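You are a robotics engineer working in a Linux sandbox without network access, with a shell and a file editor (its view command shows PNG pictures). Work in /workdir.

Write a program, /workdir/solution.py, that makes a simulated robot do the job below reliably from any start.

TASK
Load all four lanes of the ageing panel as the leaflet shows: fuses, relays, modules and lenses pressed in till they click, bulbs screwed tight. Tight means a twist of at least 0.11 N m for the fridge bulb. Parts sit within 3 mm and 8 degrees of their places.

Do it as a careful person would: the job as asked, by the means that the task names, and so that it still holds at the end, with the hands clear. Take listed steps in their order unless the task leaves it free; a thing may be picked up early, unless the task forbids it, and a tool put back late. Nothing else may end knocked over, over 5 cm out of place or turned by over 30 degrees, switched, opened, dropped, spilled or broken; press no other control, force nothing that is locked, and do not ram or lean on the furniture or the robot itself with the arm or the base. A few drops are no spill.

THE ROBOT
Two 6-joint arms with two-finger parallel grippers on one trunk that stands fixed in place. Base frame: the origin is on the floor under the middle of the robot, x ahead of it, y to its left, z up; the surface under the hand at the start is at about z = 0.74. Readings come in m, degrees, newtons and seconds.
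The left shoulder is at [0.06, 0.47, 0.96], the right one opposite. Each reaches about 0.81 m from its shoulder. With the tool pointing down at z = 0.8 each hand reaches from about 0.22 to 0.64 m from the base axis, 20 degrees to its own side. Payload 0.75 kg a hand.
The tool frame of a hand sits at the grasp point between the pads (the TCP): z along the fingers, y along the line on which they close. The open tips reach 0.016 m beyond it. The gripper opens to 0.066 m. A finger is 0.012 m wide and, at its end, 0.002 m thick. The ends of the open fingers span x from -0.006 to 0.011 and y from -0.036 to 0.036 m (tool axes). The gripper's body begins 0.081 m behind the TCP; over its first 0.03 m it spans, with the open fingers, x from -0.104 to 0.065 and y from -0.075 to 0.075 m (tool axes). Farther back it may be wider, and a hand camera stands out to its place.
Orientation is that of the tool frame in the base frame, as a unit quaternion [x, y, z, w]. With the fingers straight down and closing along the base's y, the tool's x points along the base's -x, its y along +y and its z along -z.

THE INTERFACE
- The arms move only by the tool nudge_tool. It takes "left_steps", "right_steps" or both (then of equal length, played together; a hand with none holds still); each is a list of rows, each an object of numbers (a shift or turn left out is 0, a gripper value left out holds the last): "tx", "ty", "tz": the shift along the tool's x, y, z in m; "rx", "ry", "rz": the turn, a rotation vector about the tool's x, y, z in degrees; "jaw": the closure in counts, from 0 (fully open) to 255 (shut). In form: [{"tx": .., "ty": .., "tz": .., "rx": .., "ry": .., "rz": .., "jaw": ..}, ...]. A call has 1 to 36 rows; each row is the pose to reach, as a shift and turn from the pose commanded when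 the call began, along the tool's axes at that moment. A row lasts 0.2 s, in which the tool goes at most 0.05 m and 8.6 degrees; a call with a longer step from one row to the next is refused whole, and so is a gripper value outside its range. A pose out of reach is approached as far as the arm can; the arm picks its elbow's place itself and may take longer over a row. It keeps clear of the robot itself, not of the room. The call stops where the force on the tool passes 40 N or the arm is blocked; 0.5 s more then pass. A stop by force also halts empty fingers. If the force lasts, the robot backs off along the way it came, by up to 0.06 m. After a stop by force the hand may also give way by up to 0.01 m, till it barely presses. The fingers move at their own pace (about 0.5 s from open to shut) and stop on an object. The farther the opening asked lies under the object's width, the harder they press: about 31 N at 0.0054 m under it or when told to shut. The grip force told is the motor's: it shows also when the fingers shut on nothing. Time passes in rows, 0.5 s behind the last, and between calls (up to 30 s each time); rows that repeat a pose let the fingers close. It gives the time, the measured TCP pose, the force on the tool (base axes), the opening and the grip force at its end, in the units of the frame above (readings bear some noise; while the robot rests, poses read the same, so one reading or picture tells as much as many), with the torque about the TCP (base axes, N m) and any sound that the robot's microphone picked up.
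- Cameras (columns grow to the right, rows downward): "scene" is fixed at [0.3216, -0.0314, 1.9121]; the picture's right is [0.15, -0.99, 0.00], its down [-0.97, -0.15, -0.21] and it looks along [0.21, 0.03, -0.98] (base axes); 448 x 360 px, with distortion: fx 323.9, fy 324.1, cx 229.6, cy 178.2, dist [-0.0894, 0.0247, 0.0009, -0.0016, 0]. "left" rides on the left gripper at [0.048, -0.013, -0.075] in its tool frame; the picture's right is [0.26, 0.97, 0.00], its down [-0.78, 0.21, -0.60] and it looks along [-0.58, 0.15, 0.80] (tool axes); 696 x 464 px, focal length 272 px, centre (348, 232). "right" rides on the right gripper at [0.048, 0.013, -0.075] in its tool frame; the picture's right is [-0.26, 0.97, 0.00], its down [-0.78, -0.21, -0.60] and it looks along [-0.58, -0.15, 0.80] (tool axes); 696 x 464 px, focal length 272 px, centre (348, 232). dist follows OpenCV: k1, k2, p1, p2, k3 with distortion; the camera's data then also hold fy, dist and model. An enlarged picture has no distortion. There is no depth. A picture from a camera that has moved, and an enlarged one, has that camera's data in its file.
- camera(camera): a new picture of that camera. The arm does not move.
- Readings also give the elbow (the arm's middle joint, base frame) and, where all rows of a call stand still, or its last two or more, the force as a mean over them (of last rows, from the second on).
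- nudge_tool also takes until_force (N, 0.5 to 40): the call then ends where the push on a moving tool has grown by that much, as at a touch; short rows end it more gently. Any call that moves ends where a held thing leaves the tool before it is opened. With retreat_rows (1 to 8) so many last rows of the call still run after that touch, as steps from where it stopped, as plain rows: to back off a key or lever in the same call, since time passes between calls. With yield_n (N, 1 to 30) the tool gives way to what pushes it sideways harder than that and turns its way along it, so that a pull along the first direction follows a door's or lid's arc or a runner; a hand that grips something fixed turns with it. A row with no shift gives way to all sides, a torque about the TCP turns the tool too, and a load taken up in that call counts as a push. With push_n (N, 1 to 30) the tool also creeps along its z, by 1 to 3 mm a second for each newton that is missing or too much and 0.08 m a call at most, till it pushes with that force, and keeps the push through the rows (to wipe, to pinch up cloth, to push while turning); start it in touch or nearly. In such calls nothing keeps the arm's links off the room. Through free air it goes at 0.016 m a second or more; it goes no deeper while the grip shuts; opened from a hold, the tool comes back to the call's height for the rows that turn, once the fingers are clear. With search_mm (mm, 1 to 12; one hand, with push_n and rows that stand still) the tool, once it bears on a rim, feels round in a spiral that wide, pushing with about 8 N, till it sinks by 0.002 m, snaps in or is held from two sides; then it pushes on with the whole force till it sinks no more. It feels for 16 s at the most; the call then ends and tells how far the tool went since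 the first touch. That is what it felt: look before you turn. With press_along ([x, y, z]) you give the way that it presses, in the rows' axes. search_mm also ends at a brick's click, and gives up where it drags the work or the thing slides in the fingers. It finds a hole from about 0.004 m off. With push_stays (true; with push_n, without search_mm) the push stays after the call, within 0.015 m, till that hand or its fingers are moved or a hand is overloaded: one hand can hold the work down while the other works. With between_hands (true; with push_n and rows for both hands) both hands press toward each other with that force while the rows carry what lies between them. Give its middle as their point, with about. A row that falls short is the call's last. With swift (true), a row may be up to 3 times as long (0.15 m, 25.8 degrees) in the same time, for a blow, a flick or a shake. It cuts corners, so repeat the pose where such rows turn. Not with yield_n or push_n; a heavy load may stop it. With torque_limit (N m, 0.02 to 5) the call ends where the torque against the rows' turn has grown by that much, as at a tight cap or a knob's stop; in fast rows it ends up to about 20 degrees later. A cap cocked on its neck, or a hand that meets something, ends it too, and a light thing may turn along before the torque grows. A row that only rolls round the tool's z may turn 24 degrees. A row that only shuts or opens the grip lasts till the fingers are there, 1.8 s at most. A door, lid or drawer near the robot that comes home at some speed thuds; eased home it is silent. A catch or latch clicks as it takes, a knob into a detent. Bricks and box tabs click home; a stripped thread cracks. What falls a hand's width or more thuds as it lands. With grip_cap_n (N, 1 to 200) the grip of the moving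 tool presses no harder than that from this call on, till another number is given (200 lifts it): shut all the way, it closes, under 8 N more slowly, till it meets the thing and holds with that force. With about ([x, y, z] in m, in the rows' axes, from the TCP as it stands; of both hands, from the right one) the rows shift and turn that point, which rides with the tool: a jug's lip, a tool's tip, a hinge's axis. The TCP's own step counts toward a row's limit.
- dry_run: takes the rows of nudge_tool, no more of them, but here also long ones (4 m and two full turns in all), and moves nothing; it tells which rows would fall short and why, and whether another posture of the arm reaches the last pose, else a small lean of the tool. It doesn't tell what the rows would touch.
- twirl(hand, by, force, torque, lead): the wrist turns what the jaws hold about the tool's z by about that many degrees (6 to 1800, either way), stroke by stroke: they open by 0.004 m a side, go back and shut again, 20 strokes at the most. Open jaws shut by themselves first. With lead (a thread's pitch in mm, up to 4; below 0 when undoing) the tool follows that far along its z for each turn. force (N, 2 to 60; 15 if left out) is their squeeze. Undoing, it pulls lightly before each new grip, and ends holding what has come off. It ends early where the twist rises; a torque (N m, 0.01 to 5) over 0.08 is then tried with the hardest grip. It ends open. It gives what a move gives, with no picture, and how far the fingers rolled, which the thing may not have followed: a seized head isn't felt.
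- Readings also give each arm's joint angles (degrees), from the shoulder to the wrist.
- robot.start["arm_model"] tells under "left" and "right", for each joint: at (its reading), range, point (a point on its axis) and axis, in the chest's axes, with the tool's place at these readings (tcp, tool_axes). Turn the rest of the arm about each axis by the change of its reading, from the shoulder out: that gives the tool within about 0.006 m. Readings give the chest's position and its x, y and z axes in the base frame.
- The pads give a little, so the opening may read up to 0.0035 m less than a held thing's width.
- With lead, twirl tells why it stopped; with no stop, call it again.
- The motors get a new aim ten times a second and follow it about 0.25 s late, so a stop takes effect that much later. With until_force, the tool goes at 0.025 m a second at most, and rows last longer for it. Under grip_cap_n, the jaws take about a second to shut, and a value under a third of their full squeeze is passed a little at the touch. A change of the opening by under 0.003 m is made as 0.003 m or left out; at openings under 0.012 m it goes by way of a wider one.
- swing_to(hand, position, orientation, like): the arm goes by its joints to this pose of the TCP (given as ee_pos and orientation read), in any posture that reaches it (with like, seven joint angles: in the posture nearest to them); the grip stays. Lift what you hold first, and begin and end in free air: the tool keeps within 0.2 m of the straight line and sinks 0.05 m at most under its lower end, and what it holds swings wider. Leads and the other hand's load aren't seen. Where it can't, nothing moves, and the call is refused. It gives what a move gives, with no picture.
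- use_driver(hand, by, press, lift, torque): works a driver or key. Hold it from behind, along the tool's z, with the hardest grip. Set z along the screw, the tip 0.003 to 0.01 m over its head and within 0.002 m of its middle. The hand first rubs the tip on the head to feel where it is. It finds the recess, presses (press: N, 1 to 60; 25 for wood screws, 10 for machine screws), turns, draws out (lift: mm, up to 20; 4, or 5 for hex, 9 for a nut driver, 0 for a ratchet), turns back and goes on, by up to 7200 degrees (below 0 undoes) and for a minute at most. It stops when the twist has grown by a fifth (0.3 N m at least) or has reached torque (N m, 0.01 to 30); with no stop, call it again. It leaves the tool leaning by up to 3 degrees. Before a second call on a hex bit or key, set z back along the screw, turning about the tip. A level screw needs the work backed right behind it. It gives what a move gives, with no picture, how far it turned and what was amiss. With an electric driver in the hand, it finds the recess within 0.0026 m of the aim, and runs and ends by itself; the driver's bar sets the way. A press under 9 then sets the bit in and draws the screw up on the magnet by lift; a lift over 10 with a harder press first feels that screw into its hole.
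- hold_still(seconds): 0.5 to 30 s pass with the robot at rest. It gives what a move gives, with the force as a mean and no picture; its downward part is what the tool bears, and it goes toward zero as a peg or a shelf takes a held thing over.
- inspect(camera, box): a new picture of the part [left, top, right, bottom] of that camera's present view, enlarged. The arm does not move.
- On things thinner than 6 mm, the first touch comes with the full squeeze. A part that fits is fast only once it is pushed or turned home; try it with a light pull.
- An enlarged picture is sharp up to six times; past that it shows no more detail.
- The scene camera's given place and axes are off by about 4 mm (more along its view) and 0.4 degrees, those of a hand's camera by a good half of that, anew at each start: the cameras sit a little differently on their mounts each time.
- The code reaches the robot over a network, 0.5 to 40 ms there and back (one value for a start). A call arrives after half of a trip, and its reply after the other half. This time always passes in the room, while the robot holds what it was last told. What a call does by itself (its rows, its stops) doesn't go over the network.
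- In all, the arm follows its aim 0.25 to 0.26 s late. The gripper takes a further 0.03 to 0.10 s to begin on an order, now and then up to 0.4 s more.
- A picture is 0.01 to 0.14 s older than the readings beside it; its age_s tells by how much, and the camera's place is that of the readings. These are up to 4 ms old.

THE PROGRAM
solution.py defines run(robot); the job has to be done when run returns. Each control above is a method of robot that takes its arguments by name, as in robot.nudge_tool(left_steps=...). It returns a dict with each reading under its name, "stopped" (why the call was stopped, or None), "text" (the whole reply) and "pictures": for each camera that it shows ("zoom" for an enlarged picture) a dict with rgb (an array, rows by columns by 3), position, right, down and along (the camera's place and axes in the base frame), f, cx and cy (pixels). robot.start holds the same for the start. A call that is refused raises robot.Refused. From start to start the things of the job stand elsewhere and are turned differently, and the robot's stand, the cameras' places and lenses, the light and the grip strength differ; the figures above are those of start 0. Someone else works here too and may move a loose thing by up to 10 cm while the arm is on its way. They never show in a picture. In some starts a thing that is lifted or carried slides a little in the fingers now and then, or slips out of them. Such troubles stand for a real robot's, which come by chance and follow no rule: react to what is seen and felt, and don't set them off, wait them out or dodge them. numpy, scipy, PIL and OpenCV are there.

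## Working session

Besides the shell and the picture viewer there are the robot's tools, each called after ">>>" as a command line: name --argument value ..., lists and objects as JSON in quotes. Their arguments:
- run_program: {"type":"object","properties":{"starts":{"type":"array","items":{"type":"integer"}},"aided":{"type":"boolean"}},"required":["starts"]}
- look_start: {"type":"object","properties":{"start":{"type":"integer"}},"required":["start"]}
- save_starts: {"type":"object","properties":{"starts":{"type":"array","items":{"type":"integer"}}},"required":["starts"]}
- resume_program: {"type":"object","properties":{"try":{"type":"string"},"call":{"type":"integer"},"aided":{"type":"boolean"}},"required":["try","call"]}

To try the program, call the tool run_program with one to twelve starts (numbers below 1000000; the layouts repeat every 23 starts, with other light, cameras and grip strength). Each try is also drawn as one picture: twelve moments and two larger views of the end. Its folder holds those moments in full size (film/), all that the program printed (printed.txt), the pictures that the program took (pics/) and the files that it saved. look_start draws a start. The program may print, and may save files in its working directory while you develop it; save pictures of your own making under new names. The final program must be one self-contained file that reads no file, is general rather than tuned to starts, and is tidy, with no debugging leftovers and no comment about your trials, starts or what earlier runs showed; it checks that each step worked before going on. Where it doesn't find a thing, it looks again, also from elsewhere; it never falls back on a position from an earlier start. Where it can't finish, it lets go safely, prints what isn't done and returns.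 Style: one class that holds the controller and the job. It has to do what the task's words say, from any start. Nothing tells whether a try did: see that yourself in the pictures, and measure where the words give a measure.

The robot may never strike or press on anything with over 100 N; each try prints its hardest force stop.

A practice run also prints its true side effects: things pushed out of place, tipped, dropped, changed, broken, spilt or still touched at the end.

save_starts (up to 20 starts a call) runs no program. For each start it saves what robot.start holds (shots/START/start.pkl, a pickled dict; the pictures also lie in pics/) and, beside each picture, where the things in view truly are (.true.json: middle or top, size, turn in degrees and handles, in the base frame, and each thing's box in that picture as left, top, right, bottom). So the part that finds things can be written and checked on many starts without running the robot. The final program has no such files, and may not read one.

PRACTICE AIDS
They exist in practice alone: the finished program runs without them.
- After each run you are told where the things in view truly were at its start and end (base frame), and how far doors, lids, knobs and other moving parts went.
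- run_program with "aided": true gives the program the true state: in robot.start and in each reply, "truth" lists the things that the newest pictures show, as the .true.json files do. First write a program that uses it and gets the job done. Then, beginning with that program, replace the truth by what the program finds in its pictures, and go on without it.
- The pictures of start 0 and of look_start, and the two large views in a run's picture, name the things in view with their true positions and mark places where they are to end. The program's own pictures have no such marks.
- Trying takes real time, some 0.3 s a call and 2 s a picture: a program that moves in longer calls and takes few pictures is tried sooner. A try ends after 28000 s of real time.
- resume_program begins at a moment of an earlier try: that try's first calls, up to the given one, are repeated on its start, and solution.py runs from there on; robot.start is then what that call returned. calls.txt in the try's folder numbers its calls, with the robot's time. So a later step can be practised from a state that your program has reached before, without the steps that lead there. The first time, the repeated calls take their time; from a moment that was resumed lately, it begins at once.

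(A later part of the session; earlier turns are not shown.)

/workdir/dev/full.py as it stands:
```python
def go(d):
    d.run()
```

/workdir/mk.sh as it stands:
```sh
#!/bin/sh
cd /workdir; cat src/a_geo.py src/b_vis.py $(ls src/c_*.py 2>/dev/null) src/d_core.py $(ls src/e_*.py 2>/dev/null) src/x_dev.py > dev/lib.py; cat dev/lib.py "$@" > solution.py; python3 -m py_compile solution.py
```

```bash
cd /workdir && cat src/e_job.py | tail -c +28700; cat src/x_dev.py; cat dev/final.py
```

```text
art to where a carry ends and lets it go; false if that doesn't work out."""
        part, clicks = self.held, self.clicks
        if carry.socket is None:
            return self.put_down(carry)
        if not self.insert(carry, carry.socket == lane):
            return False
        self.release(carry)
        part.socket = carry.socket
        if part.socket == lane:
            clicked = self.clicks > clicks
            part.home = self.screw(part) if part.kind is BULB else self.press_home(carry.hand, part, clicked)
            if not part.home:
                self.note("TROUBLE", "lens" if part.kind in LENSES else "home")
        return True

    def attempt(self, step, *arguments):
        """Runs a step; false if it fails, or asks for a pose that the arm can't take."""
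        try:
            return step(*arguments)
        except (ValueError, self.robot.Refused) as error:
            self.note("NOTE", "refused", str(error)[:80])
            return False

    def let_go(self):
        """Opens the hand, just over whatever lies below if a part is still in it, and lifts it clear."""
        carry, part = self.carry, self.held
        if part and self.holding(carry):
            corners = apply(self.hand_pose(carry.hand) @ part.T, np.vstack(part.kind.shape.ends))
            self.rise(carry.hand, (height_at(relief(self.things()), corners) - corners[:, 2]).max() + MM)
        if part:
            self.release(carry)
        self.set_jaws(carry.hand, min(carry.width + GAP, JAW_SPAN))
        self.rise(carry.hand, 0.04)

    def back_out(self, carry):
        """Frees the hand after a carry has failed. A part that is still in it goes back to where it came from."""
        if self.held and self.holding(carry):
            if self.attempt(self.deliver, Record(**vars(carry) | vars(carry.origin)), None):
                return
        lost = self.held or carry.part.socket is None
        self.let_go()
        if lost:
            self.survey([carry.part])

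    def install(self, kind, lane):
        """Gets one part into its seat. Lenses of one colour look alike, but each clicks in one lane alone:
        one that doesn't is left lying there, to be taken on to the other lane."""
        self.note("=====", kind.name, lane)
        part, shunned = None, np.zeros((len(SIDE), len(kind.grasps)))
        for _ in range(10):
            loose = [other for other in self.parts if other.kind is kind and not other.home]
            loose.sort(key=lambda other: (other.socket != lane, not self.on_panel(other.T[:3, 3]), other is not part,
                                          other.T[1, 3]))
            carry = next(filter(None, (self.plan(other, lane, shunned) for other in loose)), None)
            self.note("plan", carry)
            if carry is None:
                self.survey([other for other in self.parts if other.socket is None])
                return False
            part, planned, self.carry = carry.part, carry.part.T, carry
            if not self.attempt(self.hover, carry):
                self.note("TROUBLE", "find")
                self.mirages.append((kind, part.T))
                self.survey([part])
            elif np.abs(part.T - planned).max() > 0.3:
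                continue
            elif not (self.attempt(self.pick, carry) and self.attempt(self.deliver, carry, lane)):
                self.note("TROUBLE", "carry")
                self.back_out(carry)
            elif part.socket != lane:
                continue
            elif part.home or kind in LENSES:
                return part.home
            shunned[carry.choice] += 2
        return False

    def prepare(self):
        for hand in SIDE:
            self.swing(hand, ASIDE[hand])
            self.parked.add(hand)
        self.find_panel()
        for hand in SIDE:
            self.calibrate(hand)
            self.swing(hand, ASIDE[hand])
        self.survey([])

    def load(self):
        """Goes through the leaflet step by step, and comes back to a lane that didn't work out."""
        self.prepare()
        for step in LEAFLET:
            for _ in range(3):
                for lane, kind in reversed(list(enumerate(step))):
                    if not self.done(kind, lane) and not self.attempt(self.install, kind, lane) and self.held:
                        self.let_go()

    def done(self, kind, lane):
        return any(part.kind is kind and part.socket == lane and part.home for part in self.parts)

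    def run(self):
        """Does the job as far as it can be done, takes the hands away and tells what is left."""
        try:
            self.load()
        except Exception as error:
            print("Stopped early:", error)
            if self.carry:
                self.attempt(self.let_go)
        for hand in SIDE:
            self.attempt(self.park, hand)
        left = [f"{kind.name} in lane {lane + 1}" for step in LEAFLET for lane, kind in enumerate(step)
                if not self.done(kind, lane)]
        print("Not done: " + ", ".join(left) if left else "All four lanes are loaded.")


def run(robot):
    PanelLoader(robot).run()

# ================= development only
import pickle, time, os
np.set_printoptions(precision=3, suppress=True, linewidth=220)
LOGF = None
VIEWS = []
def log(*a):
    global LOGF
    if LOGF is None: LOGF = open('dev.txt', 'w')
    print(*a, file=LOGF, flush=True)
def md(v): return (np.asarray(v) / mm_deg(1, 1)).round(2)
def extra(r):
    skip = ('left', 'right', 'chest', 'time')
    return ' / '.join(l for l in r['text'].split('\n') if not l.startswith(skip) or 'joints allow' not in l and ':' not in l[:24])
CAP = [1700]
class Abort(BaseException): pass
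class Spy:
    def __init__(s, robot): s.r = robot; s.start = robot.start; s.Refused = robot.Refused; s.n = 0
    def __getattr__(s, name):
        def f(**k):
            r = getattr(s.r, name)(**k); s.n += 1; s.last = r
            if s.n > CAP[0]: raise Abort('cap')
            if name in ('camera', 'inspect') and 'heard' in r['text']: log('   #%d' % s.n, 'picture w 0 0', [l for l in r['text'].split('\n') if 'heard' in l])
            if name not in ('camera', 'inspect'):
                h = k.get('hand') or ('left' if 'left_steps' in k else 'right')
                o = {a: (np.round(b, 3).tolist() if isinstance(b, list) else b) for a, b in k.items() if 'steps' not in a and a not in ('hand', 'position', 'orientation', 'like')}
                log('   #%d' % s.n, name[:2], h[0], len(k.get(h + '_steps', [])), o or '', 't', r['time'], 'p', *(np.array(r[h + '_ee_pos']) * 1e3).round(1), 'F', *np.round(r[h + '_force']).astype(int), 'M', *r[h + '_moment'], 'w', round(r[h + '_grip_width'] * 1e3, 1), r[h + '_grip_force'], extra(r))
            return r
        return f
class Dev(PanelLoader):
    def __init__(s, robot): super().__init__(Spy(robot))
    def look(s, camera, window=None):
        v = super().look(camera, window); v.n = s.robot.n
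        VIEWS.append({k: a for k, a in vars(v).items() if k not in ('rgb', 'fingers', 'tones')} | {'opening': s.opening(camera) if camera in SIDE else 0, 'tag': getattr(s, 'tag', ''), 'truth': s.robot.last.get('truth')})
        return v
    def sight(s, view, thing, others=()):
        g = s.expected(view, thing)[0]; f = super().sight(view, thing, others)
        if f: VIEWS[-1].setdefault('fits', []).append(Record(edge=f.edge))
        log('   sight', view.n, thing, None if f is None else ('%.2f %d' % (f.share, f.count), md(log6(f.T @ inv(g)))))
        return f
    def note(s, what, *a):
        if what in ('find', 'held', 'home'):
            p, f, T = a; log('  ', what, p.kind.name, '%.2f %.2f' % (f.share, f.like), md(np.r_[(f.T - T)[:3, 3], rotvec(f.T[:3, :3] @ T[:3, :3].T)]), 'at', (f.T[:3, 3] * 1e3).round(1), [(t['centre'], t['yaw'], t['tilt']) for t in VIEWS[-1]['truth'] or [] if p.kind.name in t['name'] and np.linalg.norm(t['centre'] - f.T[:3, 3]) < 0.022] or '')
            VIEWS[-1].setdefault('fits', []).append(Record(edge=f.edge))
        elif what == 'plan':
            c = a[0]
            if c is None: return log('PLAN none')
            ang = lambda T: 'yaw %.0f lean %.0f q %s' % (np.arctan2(-T[0, 1], T[1, 1]) / DEG, np.arcsin(-T[2, 0]) / DEG, (s.joints_for(c.hand, T) / DEG).round().astype(int).tolist())
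            log('PLAN', c.part.kind.name, c.hand, 'from', c.part.T[:3, 3], ang(c.part.T @ c.turn @ c.grasp), 'to', c.socket, c.to[:3, 3], ang(c.to @ c.grasp))
        else: log('  ', what, *[md(x) if isinstance(x, np.ndarray) and x.shape == (6,) else x for x in a])
        if what == 'TROUBLE':
            s.troubles = getattr(s, 'troubles', []) + [a[0]]
            log('   TRUTH', [(t['name'], t['centre'], t['yaw'], t['tilt']) for t in s.robot.camera(camera='scene').get('truth') or [] if t['tilt'] > 10 or t['centre'][2] < 0.7]); VIEWS.append({'n': s.robot.n, 'camera': 'extra', 'truth': s.robot.last.get('truth')})
            if s.fatal(s.troubles): raise Abort(a[0])
    def fatal(s, t): return len([x for x in t if x != 'lens']) > 4 or len(t) > 8
    def install(s, kind, lane):
        s.save('state_%04d.pkl' % s.robot.n, []); return super().install(kind, lane)
    def save(s, name='state.pkl', views=VIEWS):
        pickle.dump(dict(views=views, racks=[(r is BULB_RACK, T) for r, T in s.racks], errors=s.errors, panel_guess=s.panel_guess, cov=s.covariance, sightings=s.sightings, parts=[dict(vars(p), kind=KINDS.index(p.kind)) for p in s.parts]), open(name, 'wb'))
    def begin(s, hands=SIDE):
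        for h in SIDE: s.swing(h, ASIDE[h]); s.parked.add(h)
        s.find_panel()
        for h in hands:
            s.calibrate(h); s.swing(h, ASIDE[h])
        log('errors', s.errors / SPREAD, 'sd', np.sqrt(np.diag(s.covariance)) / SPREAD); log('panel', log6(s.panel_pose()) * 1e3)
    def lag(s, h):
        q = s.read_joints(h); return ((q - ik(h, s.aim[h]) - sag(h, q)) / DEG).round(2)
    def truth(s, name):
        return [t for t in s.robot.start['truth'] if t['name'] == name]

def run(robot):
    d=Dev(robot)
    try: go(d)
    except Abort as e: log('   NOTE ABORT', e); print('ABORT', e)
    finally: d.save()
"""Builds the final solution.py from the sources, without the development notes."""
import ast, re, sys, builtins
text = ''.join(open('/workdir/src/%s.py' % n).read() for n in ('a_geo', 'b_vis', 'c_parts', 'd_core', 'e_job'))
lines, out = text.split('\n'), []
for l in lines:
    if l.strip().startswith('self.note('):
        continue
    out.append(l)
text = '\n'.join(out)
text = text.replace('            if not part.home:\n        return True\n', '        return True\n')
text = text.replace('except (ValueError, self.robot.Refused) as error:', 'except (ValueError, self.robot.Refused):')
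text = text.replace('start, T, clicks = q + FRICTION * np.eye(6)[1], self.hand_pose(hand), self.clicks', 'start, clicks = q + FRICTION * np.eye(6)[1], self.clicks')
text = text.replace(', edge=edge)', ')').replace('    edge.hit = (', '    hit = (').replace('edge.hit.', 'hit.')
tree = ast.parse(text)
assert 'note' not in text and 'truth' not in text and 'open(' not in text
for i, l in enumerate(text.split('\n'), 1):
    if len(l) > 120: print('long', i, len(l), l.strip()[:60])
names = re.findall(r'[A-Za-z_][A-Za-z_0-9]*', text)
from collections import Counter
c = Counter(names)
for node in ast.walk(tree):
    if isinstance(node, (ast.FunctionDef, ast.ClassDef)) and c[node.name] < 2 and not node.name.startswith('__'): print('unused def', node.name)
    if isinstance(node, ast.FunctionDef):
        st = {n.id for n in ast.walk(node) if isinstance(n, ast.Name) and isinstance(n.ctx, ast.Store)} | {a.arg for a in node.args.args}
        ld = {n.id for n in ast.walk(node) if isinstance(n, ast.Name) and isinstance(n.ctx, ast.Load)}
        for n in st - ld - {'_', 'self'}: print('unused local', node.name, n)
for node in tree.body:
    if isinstance(node, ast.Assign):
        for n in ast.walk(node):
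            if isinstance(n, ast.Name) and isinstance(n.ctx, ast.Store) and c[n.id] < 2: print('unused global', n.id)
for node in ast.walk(tree):
    if isinstance(node, ast.Call) and getattr(node.func, 'id', '') == 'Record':
        for k in node.keywords:
            if k.arg and not re.search(r'\.%s\b' % k.arg, text): print('unused field', k.arg)
open(sys.argv[1] if len(sys.argv) > 1 else '/workdir/solution.py', 'w').write(text)
print(len(text.split('\n')), 'lines')
```

```bash
cd /workdir && cat src/c_parts.py
```

```text
# ---------------------------------------------------------------- the parts, about their middles, turned as when seated

def bevelled(x, y, low, high, bevel):
    inner = (low + bevel, high - bevel)
    return np.vstack([box(x, y - bevel, inner), box(x - bevel, y, inner), box(x - bevel, y - bevel, (low, high))])


def fuse_model(glossy=False):
    def barrel(rings):
        return lathe(rings)[:, [0, 2, 1]]
    cap = barrel([(7, 15.18), (7, 24.4), (5.9, 25.5)])
    return model([solid(barrel([(6.79, -15.18), (6.79, 15.18)]), (252, 246, 240), (190, 180, 150)),
                  solid(barrel([(6.85, -3.14), (6.85, 3.14)]), (215, 90, 82), (165, 65, 42)),
                  *(solid(cap * [1, end, 1], (182, 182, 180), (124, 134, 115), glossy) for end in (1, -1))])


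def relay_model(top, side):
    return model([solid(bevelled(11, 14, -18, -10.8, 0.8), (215, 205, 185), (165, 155, 132), creases=False),
                  solid(bevelled(11.02, 14.02, -12.9, 18, 1.4), top, side, creases=False)])


def module_model():
    return model([solid(bevelled(22, 13.03, -6.5, 6.5, 1), (238, 237, 234), (195, 197, 191)),
                  solid(box(18.9, 10, (5.5, 6.65)), (62, 126, 80), (62, 126, 80)),
                  *(solid(box(3.3, 3.3, (6.5, 8.3)) + [x, 0, 0], (238, 221, 88), (170, 170, 65))
                    for x in (-11.9, 0, 11.9))])


def lens_model(top, side, creases):
    return model([solid(box(27.18, 18.22, (-11.3, 11.3)), top, side, creases=creases)])


def bulb_model(top, glass, collar, glossy=False):
    dome = [(12.6 * np.cos(a), 18.6 + 12.9 * np.sin(a)) for a in np.array([0, 20, 40, 60, 78]) * DEG]
    return model([solid(lathe([(12.6, 3.6), *dome]), top, glass, glossy),
                  solid(lathe([(11.3, -6.8), (12.6, -5.2), (12.6, 3.6)]), collar, collar, glossy),
                  solid(lathe([(6.6, -13.3), (10.2, -6.8)]), collar, collar, glossy),
                  solid(lathe([(4, -31), (6.6, -27.5), (6.6, -13.3)]), (140, 140, 140), (127, 128, 131), glossy)])


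FUSE_RACK = model([solid(box(30, 19, (-13.3, -7)), (250, 212, 50), (200, 165, 30))])
BULB_RACK = model([solid(box(19, 32, (-36, -31)), (165, 165, 175), (120, 124, 128)),
                   solid(lathe([(12.1, -31), (12.1, -17.3)]), (160, 160, 168), (118, 124, 126)),
                   solid(lathe([(8, -18), (8, -17.25)]), (60, 60, 60), (60, 60, 60))])


def rest(R, height, rack=None):
    """A way in which a part may lie, with the height of its middle over the table."""
    return Record(R=R, height=height * MM, rack=rack)


def box_rests(x, y, z):
    return [rest(np.eye(3), z), rest(ry(np.pi / 2), x), rest(rx(np.pi / 2), y), rest(rx(np.pi), z)]


def grasp(point, yaw, lean, past=0.0):
    """The tool's pose with its fingertips at a point, or so far past it."""
    T = tool((0, 0, 0), yaw, lean)
    return shifted(T, point - T[:3, :3] @ (TIP - past * UP))


def backed_off(T, height):
    """A grasp's pose, raised along the plane between the fingers."""
    up = UP - T[2, 1] * T[:3, 1]
    return shifted(T, height * up / up[2])


def top_of(shape, T):
    return apply(T, np.vstack(shape.ends))[:, 2].max()


def part_kind(name, shape, half, rests, marks, grip, yaws, turns, seat, rim, perch, funnel, past=0.0, near=None):
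    """half: half its size. marks: colours that give it away, and the width of that patch. grip: the fingertips'
    height over its middle. yaws: from where it is taken. turns: at how many turns it looks the same. seat: x and z
    of its middle on the panel. rim, perch: how far over that it lies when it misses and before it clicks.
    funnel: from how far off a push guides it in. near: its look from close by, if that is another."""
    half = np.array(half) * MM
    grasps = np.array([grasp(grip * MM * UP, yaw, lean, past) for yaw in yaws for lean in range(-180, 180, 5)])
    return Record(name=name, shape=shape, near=near or shape, half=half, rests=rests,
                  marks=tone(np.array(marks[:-1], float)), patch=marks[-1] * MM,
                  grasps=grasps, widths=2 * np.abs(grasps[:, :3, 1]) @ half,
                  turns=[pose(rz(2 * np.pi * k / turns)) for k in range(turns)],
                  seat=np.array([seat[0], 0, seat[1]]) * MM, rim=rim * MM, perch=perch * MM, funnel=funnel * MM)


def relay_kind(name, top, side):
    return part_kind(name, relay_model(top, side), (11, 14, 18), box_rests(11, 14, 18), (top, side, 18),
                     3, (0, 90, 180, 270), 1, (RELAY_X, 18), 8.9, 3, 0.7)


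def lens_kind(name, top, side):
    return part_kind(name, lens_model(top, side, False), (27.2, 18.2, 11.3), box_rests(27.2, 18.2, 11.3),
                     (top, side, 32), 2, (0, 90, 180, 270), 1, (MODULE_X, 11.3), 5.2, 3, 0.15,
                     near=lens_model(top, side, True))


FUSE = part_kind("fuse", fuse_model(), (6.8, 25.5, 6.8), [rest(np.eye(3), 13.3, FUSE_RACK), rest(np.eye(3), 6.9)],
                 ((215, 90, 82), (165, 65, 42), 6), 2, (90,), 2, (FUSE_X, 10.7), 5.8, 5.8, 0.6, 0.004,
                 fuse_model(True))
BLUE_RELAY = relay_kind("blue relay", (82, 126, 217), (49, 83, 138))
BLACK_RELAY = relay_kind("black relay", (69, 70, 70), (44, 51, 47))
MODULE = part_kind("module", module_model(), (22, 13, 6.5), box_rests(22, 13, 6.5),
                   ((62, 126, 80), (150, 180, 85), (225, 220, 95), 14), 2.5, (0, 90, 180, 270), 1,
                   (MODULE_X, 6.5), 5.2, 2.5, 0.9)
CLEAR_LENS = lens_kind("clear lens", (200, 203, 202), (160, 172, 164))
ORANGE_LENS = lens_kind("orange lens", (243, 165, 63), (176, 109, 39))
BULB_WAIST, BULB_PAST = 0.011, 0.007
BULB = part_kind("bulb", bulb_model((245, 242, 226), (219, 213, 185), (210, 211, 204)), (12.7, 12.7, 31),
                 [rest(np.eye(3), 36, BULB_RACK), rest(ry(np.pi / 2), 12.7)], ((245, 242, 226), (219, 213, 185), 20),
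                 BULB_WAIST / MM, (0,), 24, (LAMP_X, 34.7), 17.4, 8.3, 0, BULB_PAST,
                 bulb_model((130, 126, 100), (130, 126, 100), (170, 170, 170), True))
RELAYS, LENSES = [BLUE_RELAY, BLACK_RELAY], [CLEAR_LENS, ORANGE_LENS]
KINDS = (FUSE, *RELAYS, MODULE, *LENSES, BULB)
LEAFLET = ([FUSE] * 4, RELAYS + RELAYS[::-1], [MODULE] * 4, LENSES * 2, [BULB] * 4)


# ---------------------------------------------------------------- finding parts

TABLE_LOW, TABLE_HIGH = np.array([0.22, -0.72]), np.array([0.82, 0.5])


def on_level(view, uv, z):
    """Where the rays of these pixels meet a level plane."""
    rays = rays_of(view, uv) @ view.T[:3, :3].T
    return view.T[:3, 3] + rays * (z - view.T[2, 3]) / np.minimum(rays[:, 2:], -1e-3)


def over_table(points):
    return ((points[..., :2] > TABLE_LOW) & (points[..., :2] < TABLE_HIGH)).all(-1)


def grid(xs, ys):
    return np.stack(np.meshgrid(xs, ys), -1).reshape(-1, 2)


def balance(view):
    """The picture's tones, shifted so that the table has its usual colour."""
    tones = tone(cv2.GaussianBlur(view.rgb, (0, 0), 0.8))
    uv = grid(*(np.arange(0, n, 6) for n in view.size))
    seen = tones[uv[:, 1], uv[:, 0]][over_table(on_level(view, uv, TABLE_Z))] - tone(TABLE_COLOUR)
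    shift = np.zeros(3, np.float32)
    for width in (0.22, 0.12, 0.06):
        near = seen[np.linalg.norm((seen - shift) * [0.35, 1, 1], axis=1) < width]
        if len(near) > 50:
            shift = np.median(near, axis=0)
    return tones - shift


def unlike(a, b):
    """How unlike two tones are, from 0 to 1; shade counts for little."""
    d = ((a - b) * [0.55, 1, 1]) ** 2
    allowed = 0.055 + 0.2 * np.linalg.norm((b - tone(np.full(3, 170.0))) * [0.55, 1, 1], axis=-1)
    return d.sum(-1) / (d.sum(-1) + allowed ** 2)


def board_poses(view):
    """The two poses of the panel that suit a red patch of its board's size, if a view shows one."""
    mask = (view.tones @ [0, 1, -0.35] > 0.1).astype(np.uint8)
    gap = 1 + int(0.007 * view.f / (view.T[2, 3] - BOARD_Z))
    count, labels = cv2.connectedComponents(cv2.dilate(mask, np.ones((gap, gap))))
    for label in range(1, count):
        points = on_level(view, np.argwhere((labels == label) & (mask > 0))[:, ::-1], BOARD_Z)
        middle, size, yaw = cv2.minAreaRect(points[:, :2].astype(np.float32))
        if over_table(np.array(middle)) and np.abs(np.sort(size) / 2 / MM / BOARD_HALF - 1).max() < 0.2:
            yaw += 90 * (size[0] > size[1])
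            return [pose(rz(turn * DEG), (*middle, BOARD_Z)) for turn in (yaw, yaw + 180)]
    return []


def novelty(view, things):
    """For each pixel, how unlike it is to what these things and the table would show there."""
    steps = [np.arange(1, n, 3) for n in view.size]
    colour = cast(view, grid(*steps), in_camera(view, things))[1].reshape(len(steps[1]), -1, 3)
    due = cv2.resize(tone(colour), tuple(view.size), interpolation=cv2.INTER_NEAREST)
    return unlike(view.tones, due)


def patches(view, kind, novel, wanted, apart):
    """Pixels in novel patches that have a kind's colours, the best first and so many patch widths apart."""
    like = np.minimum(1 - np.min([unlike(view.tones, mark) for mark in kind.marks], axis=0), 1.6 * novel)
    width = kind.patch * view.f / (view.T[2, 3] - TABLE_Z) * abs(view.T[2, 2]) ** 0.5
    like, pixels = cv2.GaussianBlur(like.astype(np.float32), (0, 0), width / 3) * wanted, []
    while like.max() > 0.3 and len(pixels) < 10 / apart:
        pixels.append(cv2.minMaxLoc(like)[3])
        cv2.circle(like, pixels[-1], int(apart * max(width, 6)), 0, -1)
    return np.array(pixels, float).reshape(-1, 2)


def likeness(view, shape, T, others):
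    """How much better the picture is explained with a thing at this pose than without it, up to 1."""
    uv = project(view, apply(T, np.vstack(shape.ends)))
    border = 0.15 * np.ptp(uv, axis=0).min()
    low, high = np.maximum(uv.min(0) - border, 0), np.minimum(uv.max(0) + border, view.size - 1)
    if (high - low < 4).any():
        return -1.0
    uv = grid(*np.linspace(low, high, 26).T)
    depth, colour = cast(view, uv, [(shape, T)])
    behind, ground = cast(view, uv, others)
    shown, beside = depth < behind, np.isinf(depth) & np.isinf(behind)
    if shown.sum() < 0.4 * np.isfinite(depth).sum() + 10:
        return -1.0
    seen = lookup(view.tones, uv)
    gain = np.minimum(unlike(seen[shown], tone(ground[shown])), 0.8) - unlike(seen[shown], tone(colour[shown]))
    around = seen[beside]
    spill = unlike(around, np.median(seen[shown], axis=0)) < np.minimum(unlike(around, tone(TABLE_COLOUR)), 0.5)
    return float(gain.mean() / 0.8 - 0.8 * spill.sum() / (len(spill) + 20))


def in_camera(view, things):
    """Things given in the base frame, and the fingers, as a view's camera has them."""
    return [(shape, inv(view.T) @ T) for shape, T in things] + view.fingers


def lay_part(view, kind, way, T, spread, things):
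    """Fits a part that lies in this way near a pose; the spread is given in the base frame."""
    into_camera, others, rack = inv(view.T), in_camera(view, things), way.rack
    under = [] if rack is None else [(rack, into_camera @ T)]
    found = fit(view, kind.shape, into_camera @ T, adjoint(into_camera) @ spread, others + under)
    found.like = likeness(view, kind.shape, found.T, others)
    found.score = found.share + found.like
    if rack is not None:
        found.score += min(likeness(view, rack, found.T, [(kind.shape, found.T), *others]) + 0.25, 0.05)
    found.T, found.rack, found.kind = view.T @ found.T, rack, kind
    return found


def lay_closely(view, shape, T, spread, things, wide=True):
    """Fits a part that is close to the camera and in the hand's shade: by its colours, then by any edges."""
    into_camera, others = inv(view.T), in_camera(view, things)
    spread = adjoint(into_camera) @ spread
    rough = fit(view, shape, into_camera @ T, spread, others, wide)
    found = fit(view, Record(**vars(shape) | {"glossy": shape.glossy | True}), rough.T, spread / 2, others, False)
    found.T, found.like = view.T @ found.T, rough.share
    return found


def surer(found, others):
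    """A fit, unless one of the others is clearly better."""
    return max([found, *others], key=lambda other: other.share + 0.03 * (other is found))


def is_round(kind, T):
    """Whether turning about the vertical makes no difference to a part."""
    return kind is BULB and T[2, 2] > 0.9


def alike(A, B):
    """Whether two poses of a part have about the same place and the same side up."""
    return np.linalg.norm((A - B)[:3, 3]) < 0.01 and abs(A[2, :3] @ B[2, :3]) > 0.8


def examine(view, kind, uv, way, things, floor):
    """Fits to a patch of the picture of a part that lies in this way, on the table or askew on a higher floor."""
    into_camera, others = inv(view.T), in_camera(view, things)
    p = on_level(view, uv[None], floor + way.height + 0.4 * min(way.height, kind.half.max()) * (kind is not FUSE))[0]
    p[2] = floor + way.height
    yaws = [0] if is_round(kind, way.R) else np.arange(0, 180 if way.R[2, 2] ** 2 > 0.5 else 360, 22.5)

    def like(T):
        return likeness(view, kind.shape, into_camera @ T, others)

    def best_turns():
        return sorted((pose(rz(yaw * DEG) @ way.R, p) for yaw in yaws), key=like)[:-3:-1]

    T = best_turns()[0]
    if like(T) < (-0.45 if kind is MODULE else -0.15):
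        return []
    for step in (0.6, 0.4):
        T = max((shifted(T, np.r_[shift, 0] * step * kind.half.min()) for shift in grid(*[(-1, 0, 1)] * 2)), key=like)
    p, askew = T[:3, 3], floor > TABLE_Z
    spread = spread_at(pose(p=p), (4, 4, 5 * askew), (14 * askew, 14 * askew, 12 * (len(yaws) > 1)))
    fits = [lay_part(view, kind, way, T, spread, things) for T in best_turns()]
    for found in fits:
        found.score -= 0.2 * (way is not kind.rests[0]) + 0.15 * askew
    return fits


# ---------------------------------------------------------------- room for the hand

MAP_LOW, MAP_SIZE = np.array([0.0, -0.85]), (1000, 1500)
ROBOT_PLATE = (model([solid(box((0, 220), 700, (0, 40)), (60, 60, 60))]), pose(p=TABLE_Z * UP))
HAND_BODY = [box((20, 67), 30, (-115, -78)), box(35, 76, (-115, -81)), box((-105, 0), 35, (-150, -105))]


def relief(things):
    """A map of heights in steps of a millimetre, each thing a little widened."""
    heights = np.full(MAP_SIZE[::-1], TABLE_Z, np.float32)
    bodies = [apply(T, body.V) for shape, T in [ROBOT_PLATE, *things] for body in shape.solids]
    for V in sorted(bodies, key=lambda V: V[:, 2].max()):
        corners = cv2.convexHull(np.round((V[:, :2] - MAP_LOW) / MM).astype(np.int32))
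        cv2.fillConvexPoly(heights, corners, float(V[:, 2].max()))
    return cv2.dilate(heights, np.ones((3, 3)))


def height_at(heights, points):
    cell = np.clip((points[..., :2] - MAP_LOW) / MM + 0.5, 0, np.array(MAP_SIZE) - 1).astype(int)
    return heights[cell[..., 1], cell[..., 0]]


def skin(corners, spacing):
    """Points spread over the surface of a convex body."""
    points = []
    for A, B, C in corners[ConvexHull(corners).simplices]:
        n = int(max(np.linalg.norm([A - B, B - C, C - A], axis=1)) / spacing) + 1
        points += [A + (i * (B - A) + j * (C - A)) / n for i in range(n + 1) for j in range(n + 1 - i)]
    points = np.array(points)
    spaced = points[np.unique(np.round(points / spacing), axis=0, return_index=True)[1]]
    return np.vstack([corners, spaced])


FINGER_SKIN = np.vstack([skin(FINGER[0], 5), skin(FINGER[1], 12)]) * MM
BODY_SKIN = np.vstack([skin(corners, 14) for corners in HAND_BODY]) * MM


def hand_points(*openings):
    """Points on the hand, in the tool's frame, with the fingers at these openings."""
    return np.vstack([BODY_SKIN, *((FINGER_SKIN + [0, opening / 2, 0]) * [1, side, 1]
                                   for opening in openings for side in (1, -1))])


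def clearance(heights, points, T):
    """How far these points of the hand are over the things below; those far from the tips need more room."""
    placed = apply(T, points)
    return (placed[:, 2] - height_at(heights, placed) + 0.04 * np.minimum(points[:, 2], 0)).min()


def awkwardness(q):
    """How ill a posture suits fine work: near the arm's full length, a straight wrist or a joint's end."""
    if q is None or (q < JOINT_LOW + 4 * DEG).any() or (q > JOINT_HIGH - 4 * DEG).any():
        return np.inf
    lift, bend, wrist = q[1] / DEG, (q[2] - CRANK) / DEG, q[4] / DEG
    if bend < 20 or wrist < 9:
        return np.inf
    excess = [(55 - bend) / 14, (bend - 130) / 12, (25 - wrist) / 9, (lift - 60) / 10,
              *(np.abs(q[[3, 5]]) / DEG - 100) / 35]
    return float((np.maximum(excess, 0) ** 2).sum())
```

```bash
cd /workdir && ./mk.sh dev/full.py && python3 dev/final.py /tmp/final_try.py
```

```text
long 1590 121 """Turns the hand clockwise through these angles about the v
1753 lines
```

>>> run_program --starts '[506,511,513,514,515,516]' --aided false

```text
start 506: the program ran to its end; ended at 1974 s after 1209 calls; force stops 0; side effects: none; picture: runs/051_start506/film.png
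truly, at the start (base frame, m): banded fuse middle [0.544, 0.303, 0.753], turned 12.0 degrees; banded fuse middle [0.556, 0.247, 0.753], turned 12.0 degrees; banded fuse middle [0.567, 0.192, 0.753], turned 12.0 degrees; banded fuse middle [0.579, 0.133, 0.753], turned 12.0 degrees; blue relay middle [0.349, 0.263, 0.758], turned -117.0 degrees; black relay middle [0.361, 0.069, 0.758], turned -86.0 degrees; black relay middle [0.352, 0.02, 0.758], turned -123.0 degrees; blue relay middle [0.471, 0.199, 0.758], turned -109.0 degrees; chip module middle [0.446, -0.334, 0.746], turned -121.0 degrees; chip module middle [0.511, -0.371, 0.746], turned -100.0 degrees; chip module middle [0.393, -0.405, 0.746], turned -88.0 degrees; chip module middle [0.421, -0.515, 0.746], turned -80.0 degrees; clear lens middle [0.584, -0.338, 0.751], turned -86.0 degrees; orange lens middle [0.683, -0.37, 0.751], turned -106.0 degrees; clear lens middle [0.587, -0.444, 0.751], turned -91.0 degrees; orange lens middle [0.662, -0.528, 0.751], turned -76.0 degrees
truly, at the end (base frame, m): banded fuse middle [0.521, 0.005, 0.775], turned -90.0 degrees; banded fuse middle [0.521, -0.066, 0.775], turned -90.0 degrees; banded fuse middle [0.521, -0.136, 0.775], turned -90.0 degrees; banded fuse middle [0.521, -0.205, 0.775], turned -90.0 degrees; blue relay middle [0.563, 0.005, 0.782], turned 91.0 degrees; black relay middle [0.563, -0.066, 0.783], turned -91.0 degrees; black relay middle [0.563, -0.136, 0.783], turned 90.0 degrees; blue relay middle [0.563, -0.204, 0.783], turned 91.0 degrees; chip module middle [0.469, 0.005, 0.771], turned 90.0 degrees; chip module middle [0.469, -0.135, 0.771], turned -90.0 degrees; clear lens middle [0.469, 0.005, 0.776], turned -90.0 degrees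; orange lens middle [0.469, -0.065, 0.776], turned 89.0 degrees; clear lens middle [0.469, -0.135, 0.776], turned -90.0 degrees; orange lens middle [0.469, -0.205, 0.776], turned -91.0 degrees; fridge bulb middle [0.611, 0.005, 0.799], turned -156.0 degrees; fridge bulb middle [0.611, -0.065, 0.799], turned -176.0 degrees
All four lanes are loaded.

start 511: the program ran to its end; ended at 2039 s after 1267 calls; force stops 0; side effects: none; picture: runs/051_start511/film.png
truly, at the start (base frame, m): banded fuse middle [0.571, 0.308, 0.753], turned -3.0 degrees; banded fuse middle [0.568, 0.25, 0.753], turned -3.0 degrees; banded fuse middle [0.565, 0.195, 0.753], turned -3.0 degrees; banded fuse middle [0.562, 0.135, 0.753], turned -3.0 degrees; blue relay middle [0.447, 0.3, 0.758], turned -97.0 degrees; black relay middle [0.396, 0.142, 0.758], turned -109.0 degrees; black relay middle [0.441, 0.099, 0.758], turned -98.0 degrees; blue relay middle [0.369, 0.202, 0.758], turned -95.0 degrees; chip module middle [0.429, -0.309, 0.746], turned -55.0 degrees; chip module middle [0.375, -0.391, 0.746], turned -115.0 degrees; chip module middle [0.475, -0.455, 0.746], turned -54.0 degrees; chip module middle [0.47, -0.389, 0.746], turned -55.0 degrees; clear lens middle [0.658, -0.335, 0.751], turned -76.0 degrees; orange lens middle [0.692, -0.431, 0.751], turned -113.0 degrees; clear lens middle [0.557, -0.381, 0.751], turned -92.0 degrees; orange lens middle [0.527, -0.521, 0.751], turned -107.0 degrees
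truly, at the end (base frame, m): banded fuse middle [0.521, 0.005, 0.775], turned -90.0 degrees; banded fuse middle [0.521, -0.066, 0.775], turned -90.0 degrees; banded fuse middle [0.521, -0.135, 0.775], turned -90.0 degrees; banded fuse middle [0.521, -0.205, 0.775], turned -90.0 degrees; blue relay middle [0.563, 0.006, 0.783], turned -89.0 degrees; black relay middle [0.563, -0.065, 0.783], turned 89.0 degrees; black relay middle [0.563, -0.134, 0.783], turned -89.0 degrees; blue relay middle [0.563, -0.205, 0.783], turned -89.0 degrees; chip module middle [0.469, 0.005, 0.771], turned -89.0 degrees; chip module middle [0.469, -0.135, 0.771], turned 90.0 degrees; clear lens middle [0.469, 0.005, 0.776], turned -90.0 degrees; orange lens middle [0.469, -0.065, 0.776], turned 90.0 degrees; clear lens middle [0.469, -0.135, 0.776], turned -90.0 degrees; orange lens middle [0.469, -0.205, 0.776], turned -90.0 degrees; fridge bulb middle [0.611, 0.005, 0.799], turned -151.0 degrees; fridge bulb middle [0.611, -0.065, 0.799], turned -164.0 degrees
All four lanes are loaded.

start 513: the program ran to its end; ended at 2023 s after 1250 calls; force stops 0; side effects: none; picture: runs/051_start513/film.png
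truly, at the start (base frame, m): banded fuse middle [0.546, 0.323, 0.753], turned 8.0 degrees; banded fuse middle [0.554, 0.266, 0.753], turned 8.0 degrees; banded fuse middle [0.562, 0.21, 0.753], turned 8.0 degrees; banded fuse middle [0.571, 0.151, 0.753], turned 8.0 degrees; blue relay middle [0.369, 0.214, 0.758], turned -121.0 degrees; black relay middle [0.438, 0.122, 0.758], turned -108.0 degrees; black relay middle [0.489, 0.147, 0.758], turned -68.0 degrees; blue relay middle [0.431, 0.214, 0.758], turned -117.0 degrees; chip module middle [0.375, -0.268, 0.746], turned -77.0 degrees; chip module middle [0.511, -0.381, 0.746], turned -53.0 degrees; chip module middle [0.413, -0.451, 0.746], turned -91.0 degrees; chip module middle [0.45, -0.501, 0.746], turned -79.0 degrees; clear lens middle [0.685, -0.328, 0.751], turned -89.0 degrees; orange lens middle [0.713, -0.418, 0.751], turned -110.0 degrees; clear lens middle [0.563, -0.31, 0.751], turned -79.0 degrees; orange lens middle [0.626, -0.538, 0.751], turned -89.0 degrees
truly, at the end (base frame, m): banded fuse middle [0.521, 0.006, 0.775], turned -90.0 degrees; banded fuse middle [0.521, -0.066, 0.775], turned -90.0 degrees; banded fuse middle [0.521, -0.135, 0.775], turned -90.0 degrees; banded fuse middle [0.521, -0.206, 0.775], turned -90.0 degrees; blue relay middle [0.562, 0.006, 0.783], turned 89.0 degrees; black relay middle [0.563, -0.134, 0.783], turned 91.0 degrees; black relay middle [0.563, -0.066, 0.783], turned -91.0 degrees; blue relay middle [0.563, -0.205, 0.783], turned 92.0 degrees; chip module middle [0.469, 0.005, 0.771], turned -90.0 degrees; chip module middle [0.469, -0.135, 0.771], turned -90.0 degrees; clear lens middle [0.469, 0.005, 0.776], turned -91.0 degrees; orange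 lens middle [0.469, -0.065, 0.776], turned 90.0 degrees; clear lens middle [0.469, -0.135, 0.776], turned -90.0 degrees; orange lens middle [0.469, -0.205, 0.776], turned -90.0 degrees; fridge bulb middle [0.611, 0.005, 0.799], turned -88.0 degrees; fridge bulb middle [0.611, -0.065, 0.799], turned -164.0 degrees
All four lanes are loaded.

start 514: the program ran to its end; ended at 2127 s after 1329 calls; force stops 0; side effects: none; picture: runs/051_start514/film.png
truly, at the start (base frame, m): banded fuse middle [0.578, 0.293, 0.753], turned -2.0 degrees; banded fuse middle [0.576, 0.235, 0.753], turned -2.0 degrees; banded fuse middle [0.574, 0.179, 0.753], turned -2.0 degrees; banded fuse middle [0.573, 0.119, 0.753], turned -2.0 degrees; blue relay middle [0.441, 0.292, 0.758], turned -115.0 degrees; black relay middle [0.366, 0.162, 0.758], turned -95.0 degrees; black relay middle [0.434, 0.168, 0.758], turned -72.0 degrees; blue relay middle [0.505, 0.232, 0.758], turned -104.0 degrees; chip module middle [0.52, -0.341, 0.746], turned -82.0 degrees; chip module middle [0.417, -0.359, 0.746], turned -116.0 degrees; chip module middle [0.511, -0.459, 0.746], turned -67.0 degrees; chip module middle [0.427, -0.51, 0.746], turned -92.0 degrees; clear lens middle [0.677, -0.319, 0.751], turned -120.0 degrees; orange lens middle [0.687, -0.435, 0.751], turned -125.0 degrees; clear lens middle [0.596, -0.407, 0.751], turned -113.0 degrees; orange lens middle [0.568, -0.555, 0.751], turned -52.0 degrees
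truly, at the end (base frame, m): banded fuse middle [0.521, 0.005, 0.775], turned -90.0 degrees; banded fuse middle [0.521, -0.066, 0.775], turned -90.0 degrees; banded fuse middle [0.521, -0.136, 0.775], turned -90.0 degrees; banded fuse middle [0.521, -0.206, 0.775], turned -90.0 degrees; blue relay middle [0.563, 0.006, 0.783], turned 91.0 degrees; black relay middle [0.562, -0.135, 0.783], turned -89.0 degrees; black relay middle [0.562, -0.065, 0.783], turned -91.0 degrees; blue relay middle [0.564, -0.205, 0.783], turned -90.0 degrees; chip module middle [0.469, 0.005, 0.771], turned -89.0 degrees; chip module middle [0.469, -0.135, 0.771], turned -91.0 degrees; clear lens middle [0.469, 0.005, 0.776], turned 90.0 degrees; orange lens middle [0.469, -0.065, 0.776], turned 89.0 degrees; clear lens middle [0.469, -0.135, 0.776], turned 90.0 degrees; orange lens middle [0.469, -0.205, 0.776], turned -91.0 degrees; fridge bulb middle [0.611, 0.005, 0.799], turned -160.0 degrees; fridge bulb middle [0.611, -0.065, 0.799], turned 167.0 degrees
All four lanes are loaded.

start 515: the program ran to its end; ended at 2079 s after 1260 calls; force stops 0; side effects: none; picture: runs/051_start515/film.png
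truly, at the start (base frame, m): banded fuse middle [0.565, 0.336, 0.753], turned 1.0 degrees; banded fuse middle [0.566, 0.278, 0.753], turned 1.0 degrees; banded fuse middle [0.566, 0.222, 0.753], turned 1.0 degrees; banded fuse middle [0.567, 0.162, 0.753], turned 1.0 degrees; blue relay middle [0.381, 0.303, 0.758], turned -58.0 degrees; black relay middle [0.434, 0.15, 0.758], turned -97.0 degrees; black relay middle [0.536, 0.111, 0.758], turned -85.0 degrees; blue relay middle [0.49, 0.159, 0.758], turned -53.0 degrees; chip module middle [0.455, -0.312, 0.746], turned -90.0 degrees; chip module middle [0.384, -0.304, 0.746], turned -63.0 degrees; chip module middle [0.483, -0.406, 0.746], turned -95.0 degrees; chip module middle [0.433, -0.515, 0.746], turned -130.0 degrees; clear lens middle [0.548, -0.328, 0.751], turned -85.0 degrees; orange lens middle [0.552, -0.465, 0.751], turned -83.0 degrees; clear lens middle [0.689, -0.393, 0.751], turned -67.0 degrees; orange lens middle [0.705, -0.548, 0.751], turned -94.0 degrees
truly, at the end (base frame, m): banded fuse middle [0.521, 0.005, 0.775], turned -90.0 degrees; banded fuse middle [0.521, -0.065, 0.775], turned -90.0 degrees; banded fuse middle [0.521, -0.136, 0.775], turned -90.0 degrees; banded fuse middle [0.521, -0.205, 0.775], turned -90.0 degrees; blue relay middle [0.563, 0.006, 0.783], turned -89.0 degrees; black relay middle [0.563, -0.065, 0.783], turned -91.0 degrees; black relay middle [0.562, -0.135, 0.782], turned -91.0 degrees; blue relay middle [0.564, -0.205, 0.782], turned -90.0 degrees; chip module middle [0.469, 0.005, 0.771], turned -90.0 degrees; chip module middle [0.469, -0.135, 0.771], turned -90.0 degrees; clear lens middle [0.469, 0.005, 0.776], turned -89.0 degrees; orange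 lens middle [0.469, -0.065, 0.776], turned -91.0 degrees; clear lens middle [0.469, -0.135, 0.776], turned -91.0 degrees; orange lens middle [0.469, -0.205, 0.776], turned -90.0 degrees; fridge bulb middle [0.611, 0.005, 0.799], turned -91.0 degrees; fridge bulb middle [0.611, -0.065, 0.799], turned 157.0 degrees
All four lanes are loaded.

start 516: the program ran to its end; ended at 1919 s after 1173 calls; force stops 0; side effects: none; picture: runs/051_start516/film.png
truly, at the start (base frame, m): banded fuse middle [0.545, 0.341, 0.753], turned 1.0 degrees; banded fuse middle [0.546, 0.283, 0.753], turned 1.0 degrees; banded fuse middle [0.548, 0.227, 0.753], turned 1.0 degrees; banded fuse middle [0.549, 0.167, 0.753], turned 1.0 degrees; blue relay middle [0.403, 0.244, 0.758], turned -71.0 degrees; black relay middle [0.371, 0.06, 0.758], turned -77.0 degrees; black relay middle [0.36, 0.111, 0.758], turned -65.0 degrees; blue relay middle [0.464, 0.273, 0.758], turned -88.0 degrees; chip module middle [0.437, -0.319, 0.746], turned -106.0 degrees; chip module middle [0.528, -0.318, 0.746], turned -79.0 degrees; chip module middle [0.438, -0.404, 0.746], turned -86.0 degrees; chip module middle [0.518, -0.42, 0.746], turned -90.0 degrees; clear lens middle [0.671, -0.343, 0.751], turned -66.0 degrees; orange lens middle [0.647, -0.454, 0.751], turned -83.0 degrees; clear lens middle [0.589, -0.381, 0.751], turned -90.0 degrees; orange lens middle [0.5, -0.544, 0.751], turned -106.0 degrees
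truly, at the end (base frame, m): banded fuse middle [0.521, 0.005, 0.775], turned -90.0 degrees; banded fuse middle [0.521, -0.066, 0.775], turned -90.0 degrees; banded fuse middle [0.521, -0.135, 0.775], turned -90.0 degrees; banded fuse middle [0.521, -0.206, 0.775], turned -90.0 degrees; blue relay middle [0.563, -0.205, 0.782], turned -89.0 degrees; black relay middle [0.563, -0.136, 0.783], turned -89.0 degrees; black relay middle [0.564, -0.066, 0.783], turned -91.0 degrees; blue relay middle [0.563, 0.006, 0.783], turned -89.0 degrees; chip module middle [0.469, 0.005, 0.771], turned -89.0 degrees; chip module middle [0.469, -0.135, 0.771], turned -90.0 degrees; clear lens middle [0.469, 0.005, 0.776], turned -91.0 degrees; orange lens middle [0.469, -0.065, 0.776], turned -90.0 degrees; clear lens middle [0.469, -0.135, 0.776], turned -91.0 degrees; orange lens middle [0.469, -0.205, 0.776], turned 90.0 degrees; fridge bulb middle [0.611, 0.005, 0.799], turned -138.0 degrees; fridge bulb middle [0.611, -0.065, 0.799], turned -158.0 degrees
All four lanes are loaded.
```

```bash
cd /workdir && for r in runs/051_*; do echo $r $(grep -c snap $r/dev.txt) $(grep TROUBLE $r/dev.txt|awk '{print $2}') $(cat $r/printed.txt); done; for r in runs/051_*; do echo $r; grep -E "^   (twist|bulb|stroke)" $r/dev.txt | awk '{ if ($1=="stroke") printf "\n  "; else if ($1=="bulb") printf " [%s]", $2; else printf " %s/%s/%s", $2,$3,$4 }' | awk '{n=NF; s=""; for(i=n-13;i<=n;i++) if(i>0) s=s" "$i; print n, s}'; done
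```

```text
runs/051_start506 16 All four lanes are loaded.
runs/051_start511 16 carry find All four lanes are loaded.
runs/051_start513 16 lens All four lanes are loaded.
runs/051_start514 16 find All four lanes are loaded.
runs/051_start515 16 home carry carry All four lanes are loaded.
runs/051_start516 16 All four lanes are loaded.
runs/051_start506
0 
29  0.09/20/19 [2.25] 0.05/20/19 [1.48] 0.07/20/19 [0.79] 0.1/20/19 [0.13] 0.27/20/19 [-0.48] 0.34/20/19 [-0.45] 0.35/20/19 0.33/20/4
29  0.13/20/19 [2.36] 0.15/20/19 [1.7] 0.13/20/19 [0.99] 0.15/20/19 [0.39] 0.31/20/19 [-0.47] 0.15/20/19 [-0.49] 0.25/20/19 0.28/20/4
37  0.17/20/15 [1.47] 0.17/20/15 [0.9] 0.16/20/15 [0.39] 0.21/20/15 [-0.16] 0.34/20/15 [-0.46] 0.33/20/15 [-0.39] 0.29/20/15 0.33/20/4
53  0.14/20/10 [1.29] 0.13/20/10 [0.97] 0.15/20/10 [0.57] 0.14/20/10 [0.24] 0.31/20/10 [-0.11] 0.36/20/10 [-0.04] 0.37/20/10 0.39/20/4
runs/051_start511
0 
29  0.06/20/19 [2.45] 0.08/20/19 [1.92] 0.08/20/19 [1.11] 0.04/20/19 [0.39] 0.18/20/19 [-0.39] 0.23/20/19 [-0.32] 0.21/20/19 0.21/20/4
29  0.1/20/19 [2.3] 0.15/20/19 [1.69] 0.09/20/19 [0.97] 0.08/20/19 [0.29] 0.3/20/19 [-0.44] 0.2/20/19 [-0.32] 0.25/20/19 0.28/20/4
37  0.12/20/15 [1.41] 0.12/20/15 [0.89] 0.13/20/15 [0.38] 0.09/20/15 [-0.04] 0.32/20/15 [-0.43] 0.3/20/15 [-0.34] 0.16/20/15 0.35/20/4
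47  0.17/20/11 [1.21] 0.18/20/11 [0.72] 0.2/20/11 [0.43] 0.22/20/11 [0.03] 0.24/20/11 [-0.33] 0.36/20/11 [-0.47] 0.34/20/11 0.37/20/4
runs/051_start513
0 
31  0.07/20/19 [2.24] 0.11/20/19 [1.48] 0.04/20/19 [0.88] 0.1/20/19 [0.05] 0.42/20/19 [-0.15] 0.4/20/19 [-0.07] 0.4/20/19 0.37/20/4
29  0.1/20/19 [2.67] 0.1/20/19 [2.02] 0.12/20/19 [1.3] 0.08/20/19 [0.6] 0.21/20/19 [-0.1] 0.31/20/19 [-0.21] 0.37/20/19 0.36/20/4
45  0.07/20/12 [1.42] 0.09/20/12 [0.96] 0.09/20/12 [0.61] 0.08/20/12 [0.14] 0.34/20/12 [-0.17] 0.35/20/12 [-0.08] 0.33/20/12 0.33/20/4
41  0.2/20/13 [1.79] 0.25/20/13 [1.4] 0.22/20/13 [0.78] 0.18/20/13 [0.36] 0.38/20/13 [-0.05] 0.37/20/13 [-0.05] 0.31/20/13 0.39/20/4
runs/051_start514
0 
29  0.11/20/19 [2.76] 0.09/20/19 [1.95] 0.14/20/19 [1.33] 0.15/20/19 [0.47] 0.42/20/19 [-0.21] 0.36/20/19 [-0.2] 0.37/20/19 0.37/20/4
29  0.18/20/19 [2.46] 0.21/20/19 [1.8] 0.19/20/19 [1.08] 0.19/20/19 [0.37] 0.42/20/19 [-0.29] 0.37/20/19 [-0.25] 0.44/20/19 0.37/20/4
37  0.17/20/15 [1.64] 0.2/20/15 [1.06] 0.17/20/15 [0.55] 0.21/20/15 [0.01] 0.24/20/15 [-0.27] 0.36/20/15 [-0.21] 0.3/20/15 0.39/20/4
48  [1.52] 0.17/20/11 [1.43] 0.17/20/11 0.15/20/4 [0.95] 0.15/23/11 [0.53] 0.16/23/11 [0.01] 0.39/23/11 [0.02] 0.44/23/11 0.45/23/4
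runs/051_start515
0 
29  0.11/20/19 [3.06] 0.08/20/19 [2.27] 0.08/20/19 [1.37] 0.08/20/19 [0.7] 0.33/20/19 [0.26] 0.28/20/19 [0.08] 0.31/20/19 0.34/20/4
29  0.11/20/19 [2.83] 0.16/20/19 [2.14] 0.13/20/19 [1.48] 0.12/20/19 [0.71] 0.3/20/19 [0.11] 0.25/20/19 [-0.0] 0.27/20/19 0.31/20/4
45  0.12/20/12 [1.44] 0.11/20/12 [0.95] 0.07/20/12 [0.55] 0.13/20/12 [0.11] 0.37/20/12 [-0.18] 0.3/20/12 [-0.24] 0.32/20/12 0.41/20/4
47  0.2/20/11 [1.08] 0.22/20/11 [0.87] 0.2/20/11 [0.53] 0.19/20/11 [0.03] 0.22/20/11 [-0.3] 0.33/20/11 [-0.13] 0.41/20/11 0.4/20/4
runs/051_start516
0 
29  0.07/20/19 [2.74] 0.08/20/19 [1.98] 0.05/20/19 [1.22] 0.1/20/19 [0.52] 0.27/20/19 [-0.16] 0.16/20/19 [-0.14] 0.25/20/19 0.27/20/4
29  0.16/20/19 [2.47] 0.11/20/19 [1.73] 0.1/20/19 [1.0] 0.09/20/19 [0.34] 0.26/20/19 [-0.28] 0.32/20/19 [-0.39] 0.32/20/19 0.28/20/4
35  0.14/20/16 [1.79] 0.12/20/16 [1.21] 0.12/20/16 [0.64] 0.09/20/16 [0.09] 0.38/20/16 [-0.22] 0.36/20/16 [-0.22] 0.4/20/16 0.39/20/4
48  [1.12] 0.13/20/11 [0.77] 0.14/20/11 [0.38] 0.18/20/11 [-0.09] 0.29/20/11 [-0.13] 0.24/20/11 0.37/20/4 [-0.17] 0.39/20/11 0.38/20/4
```

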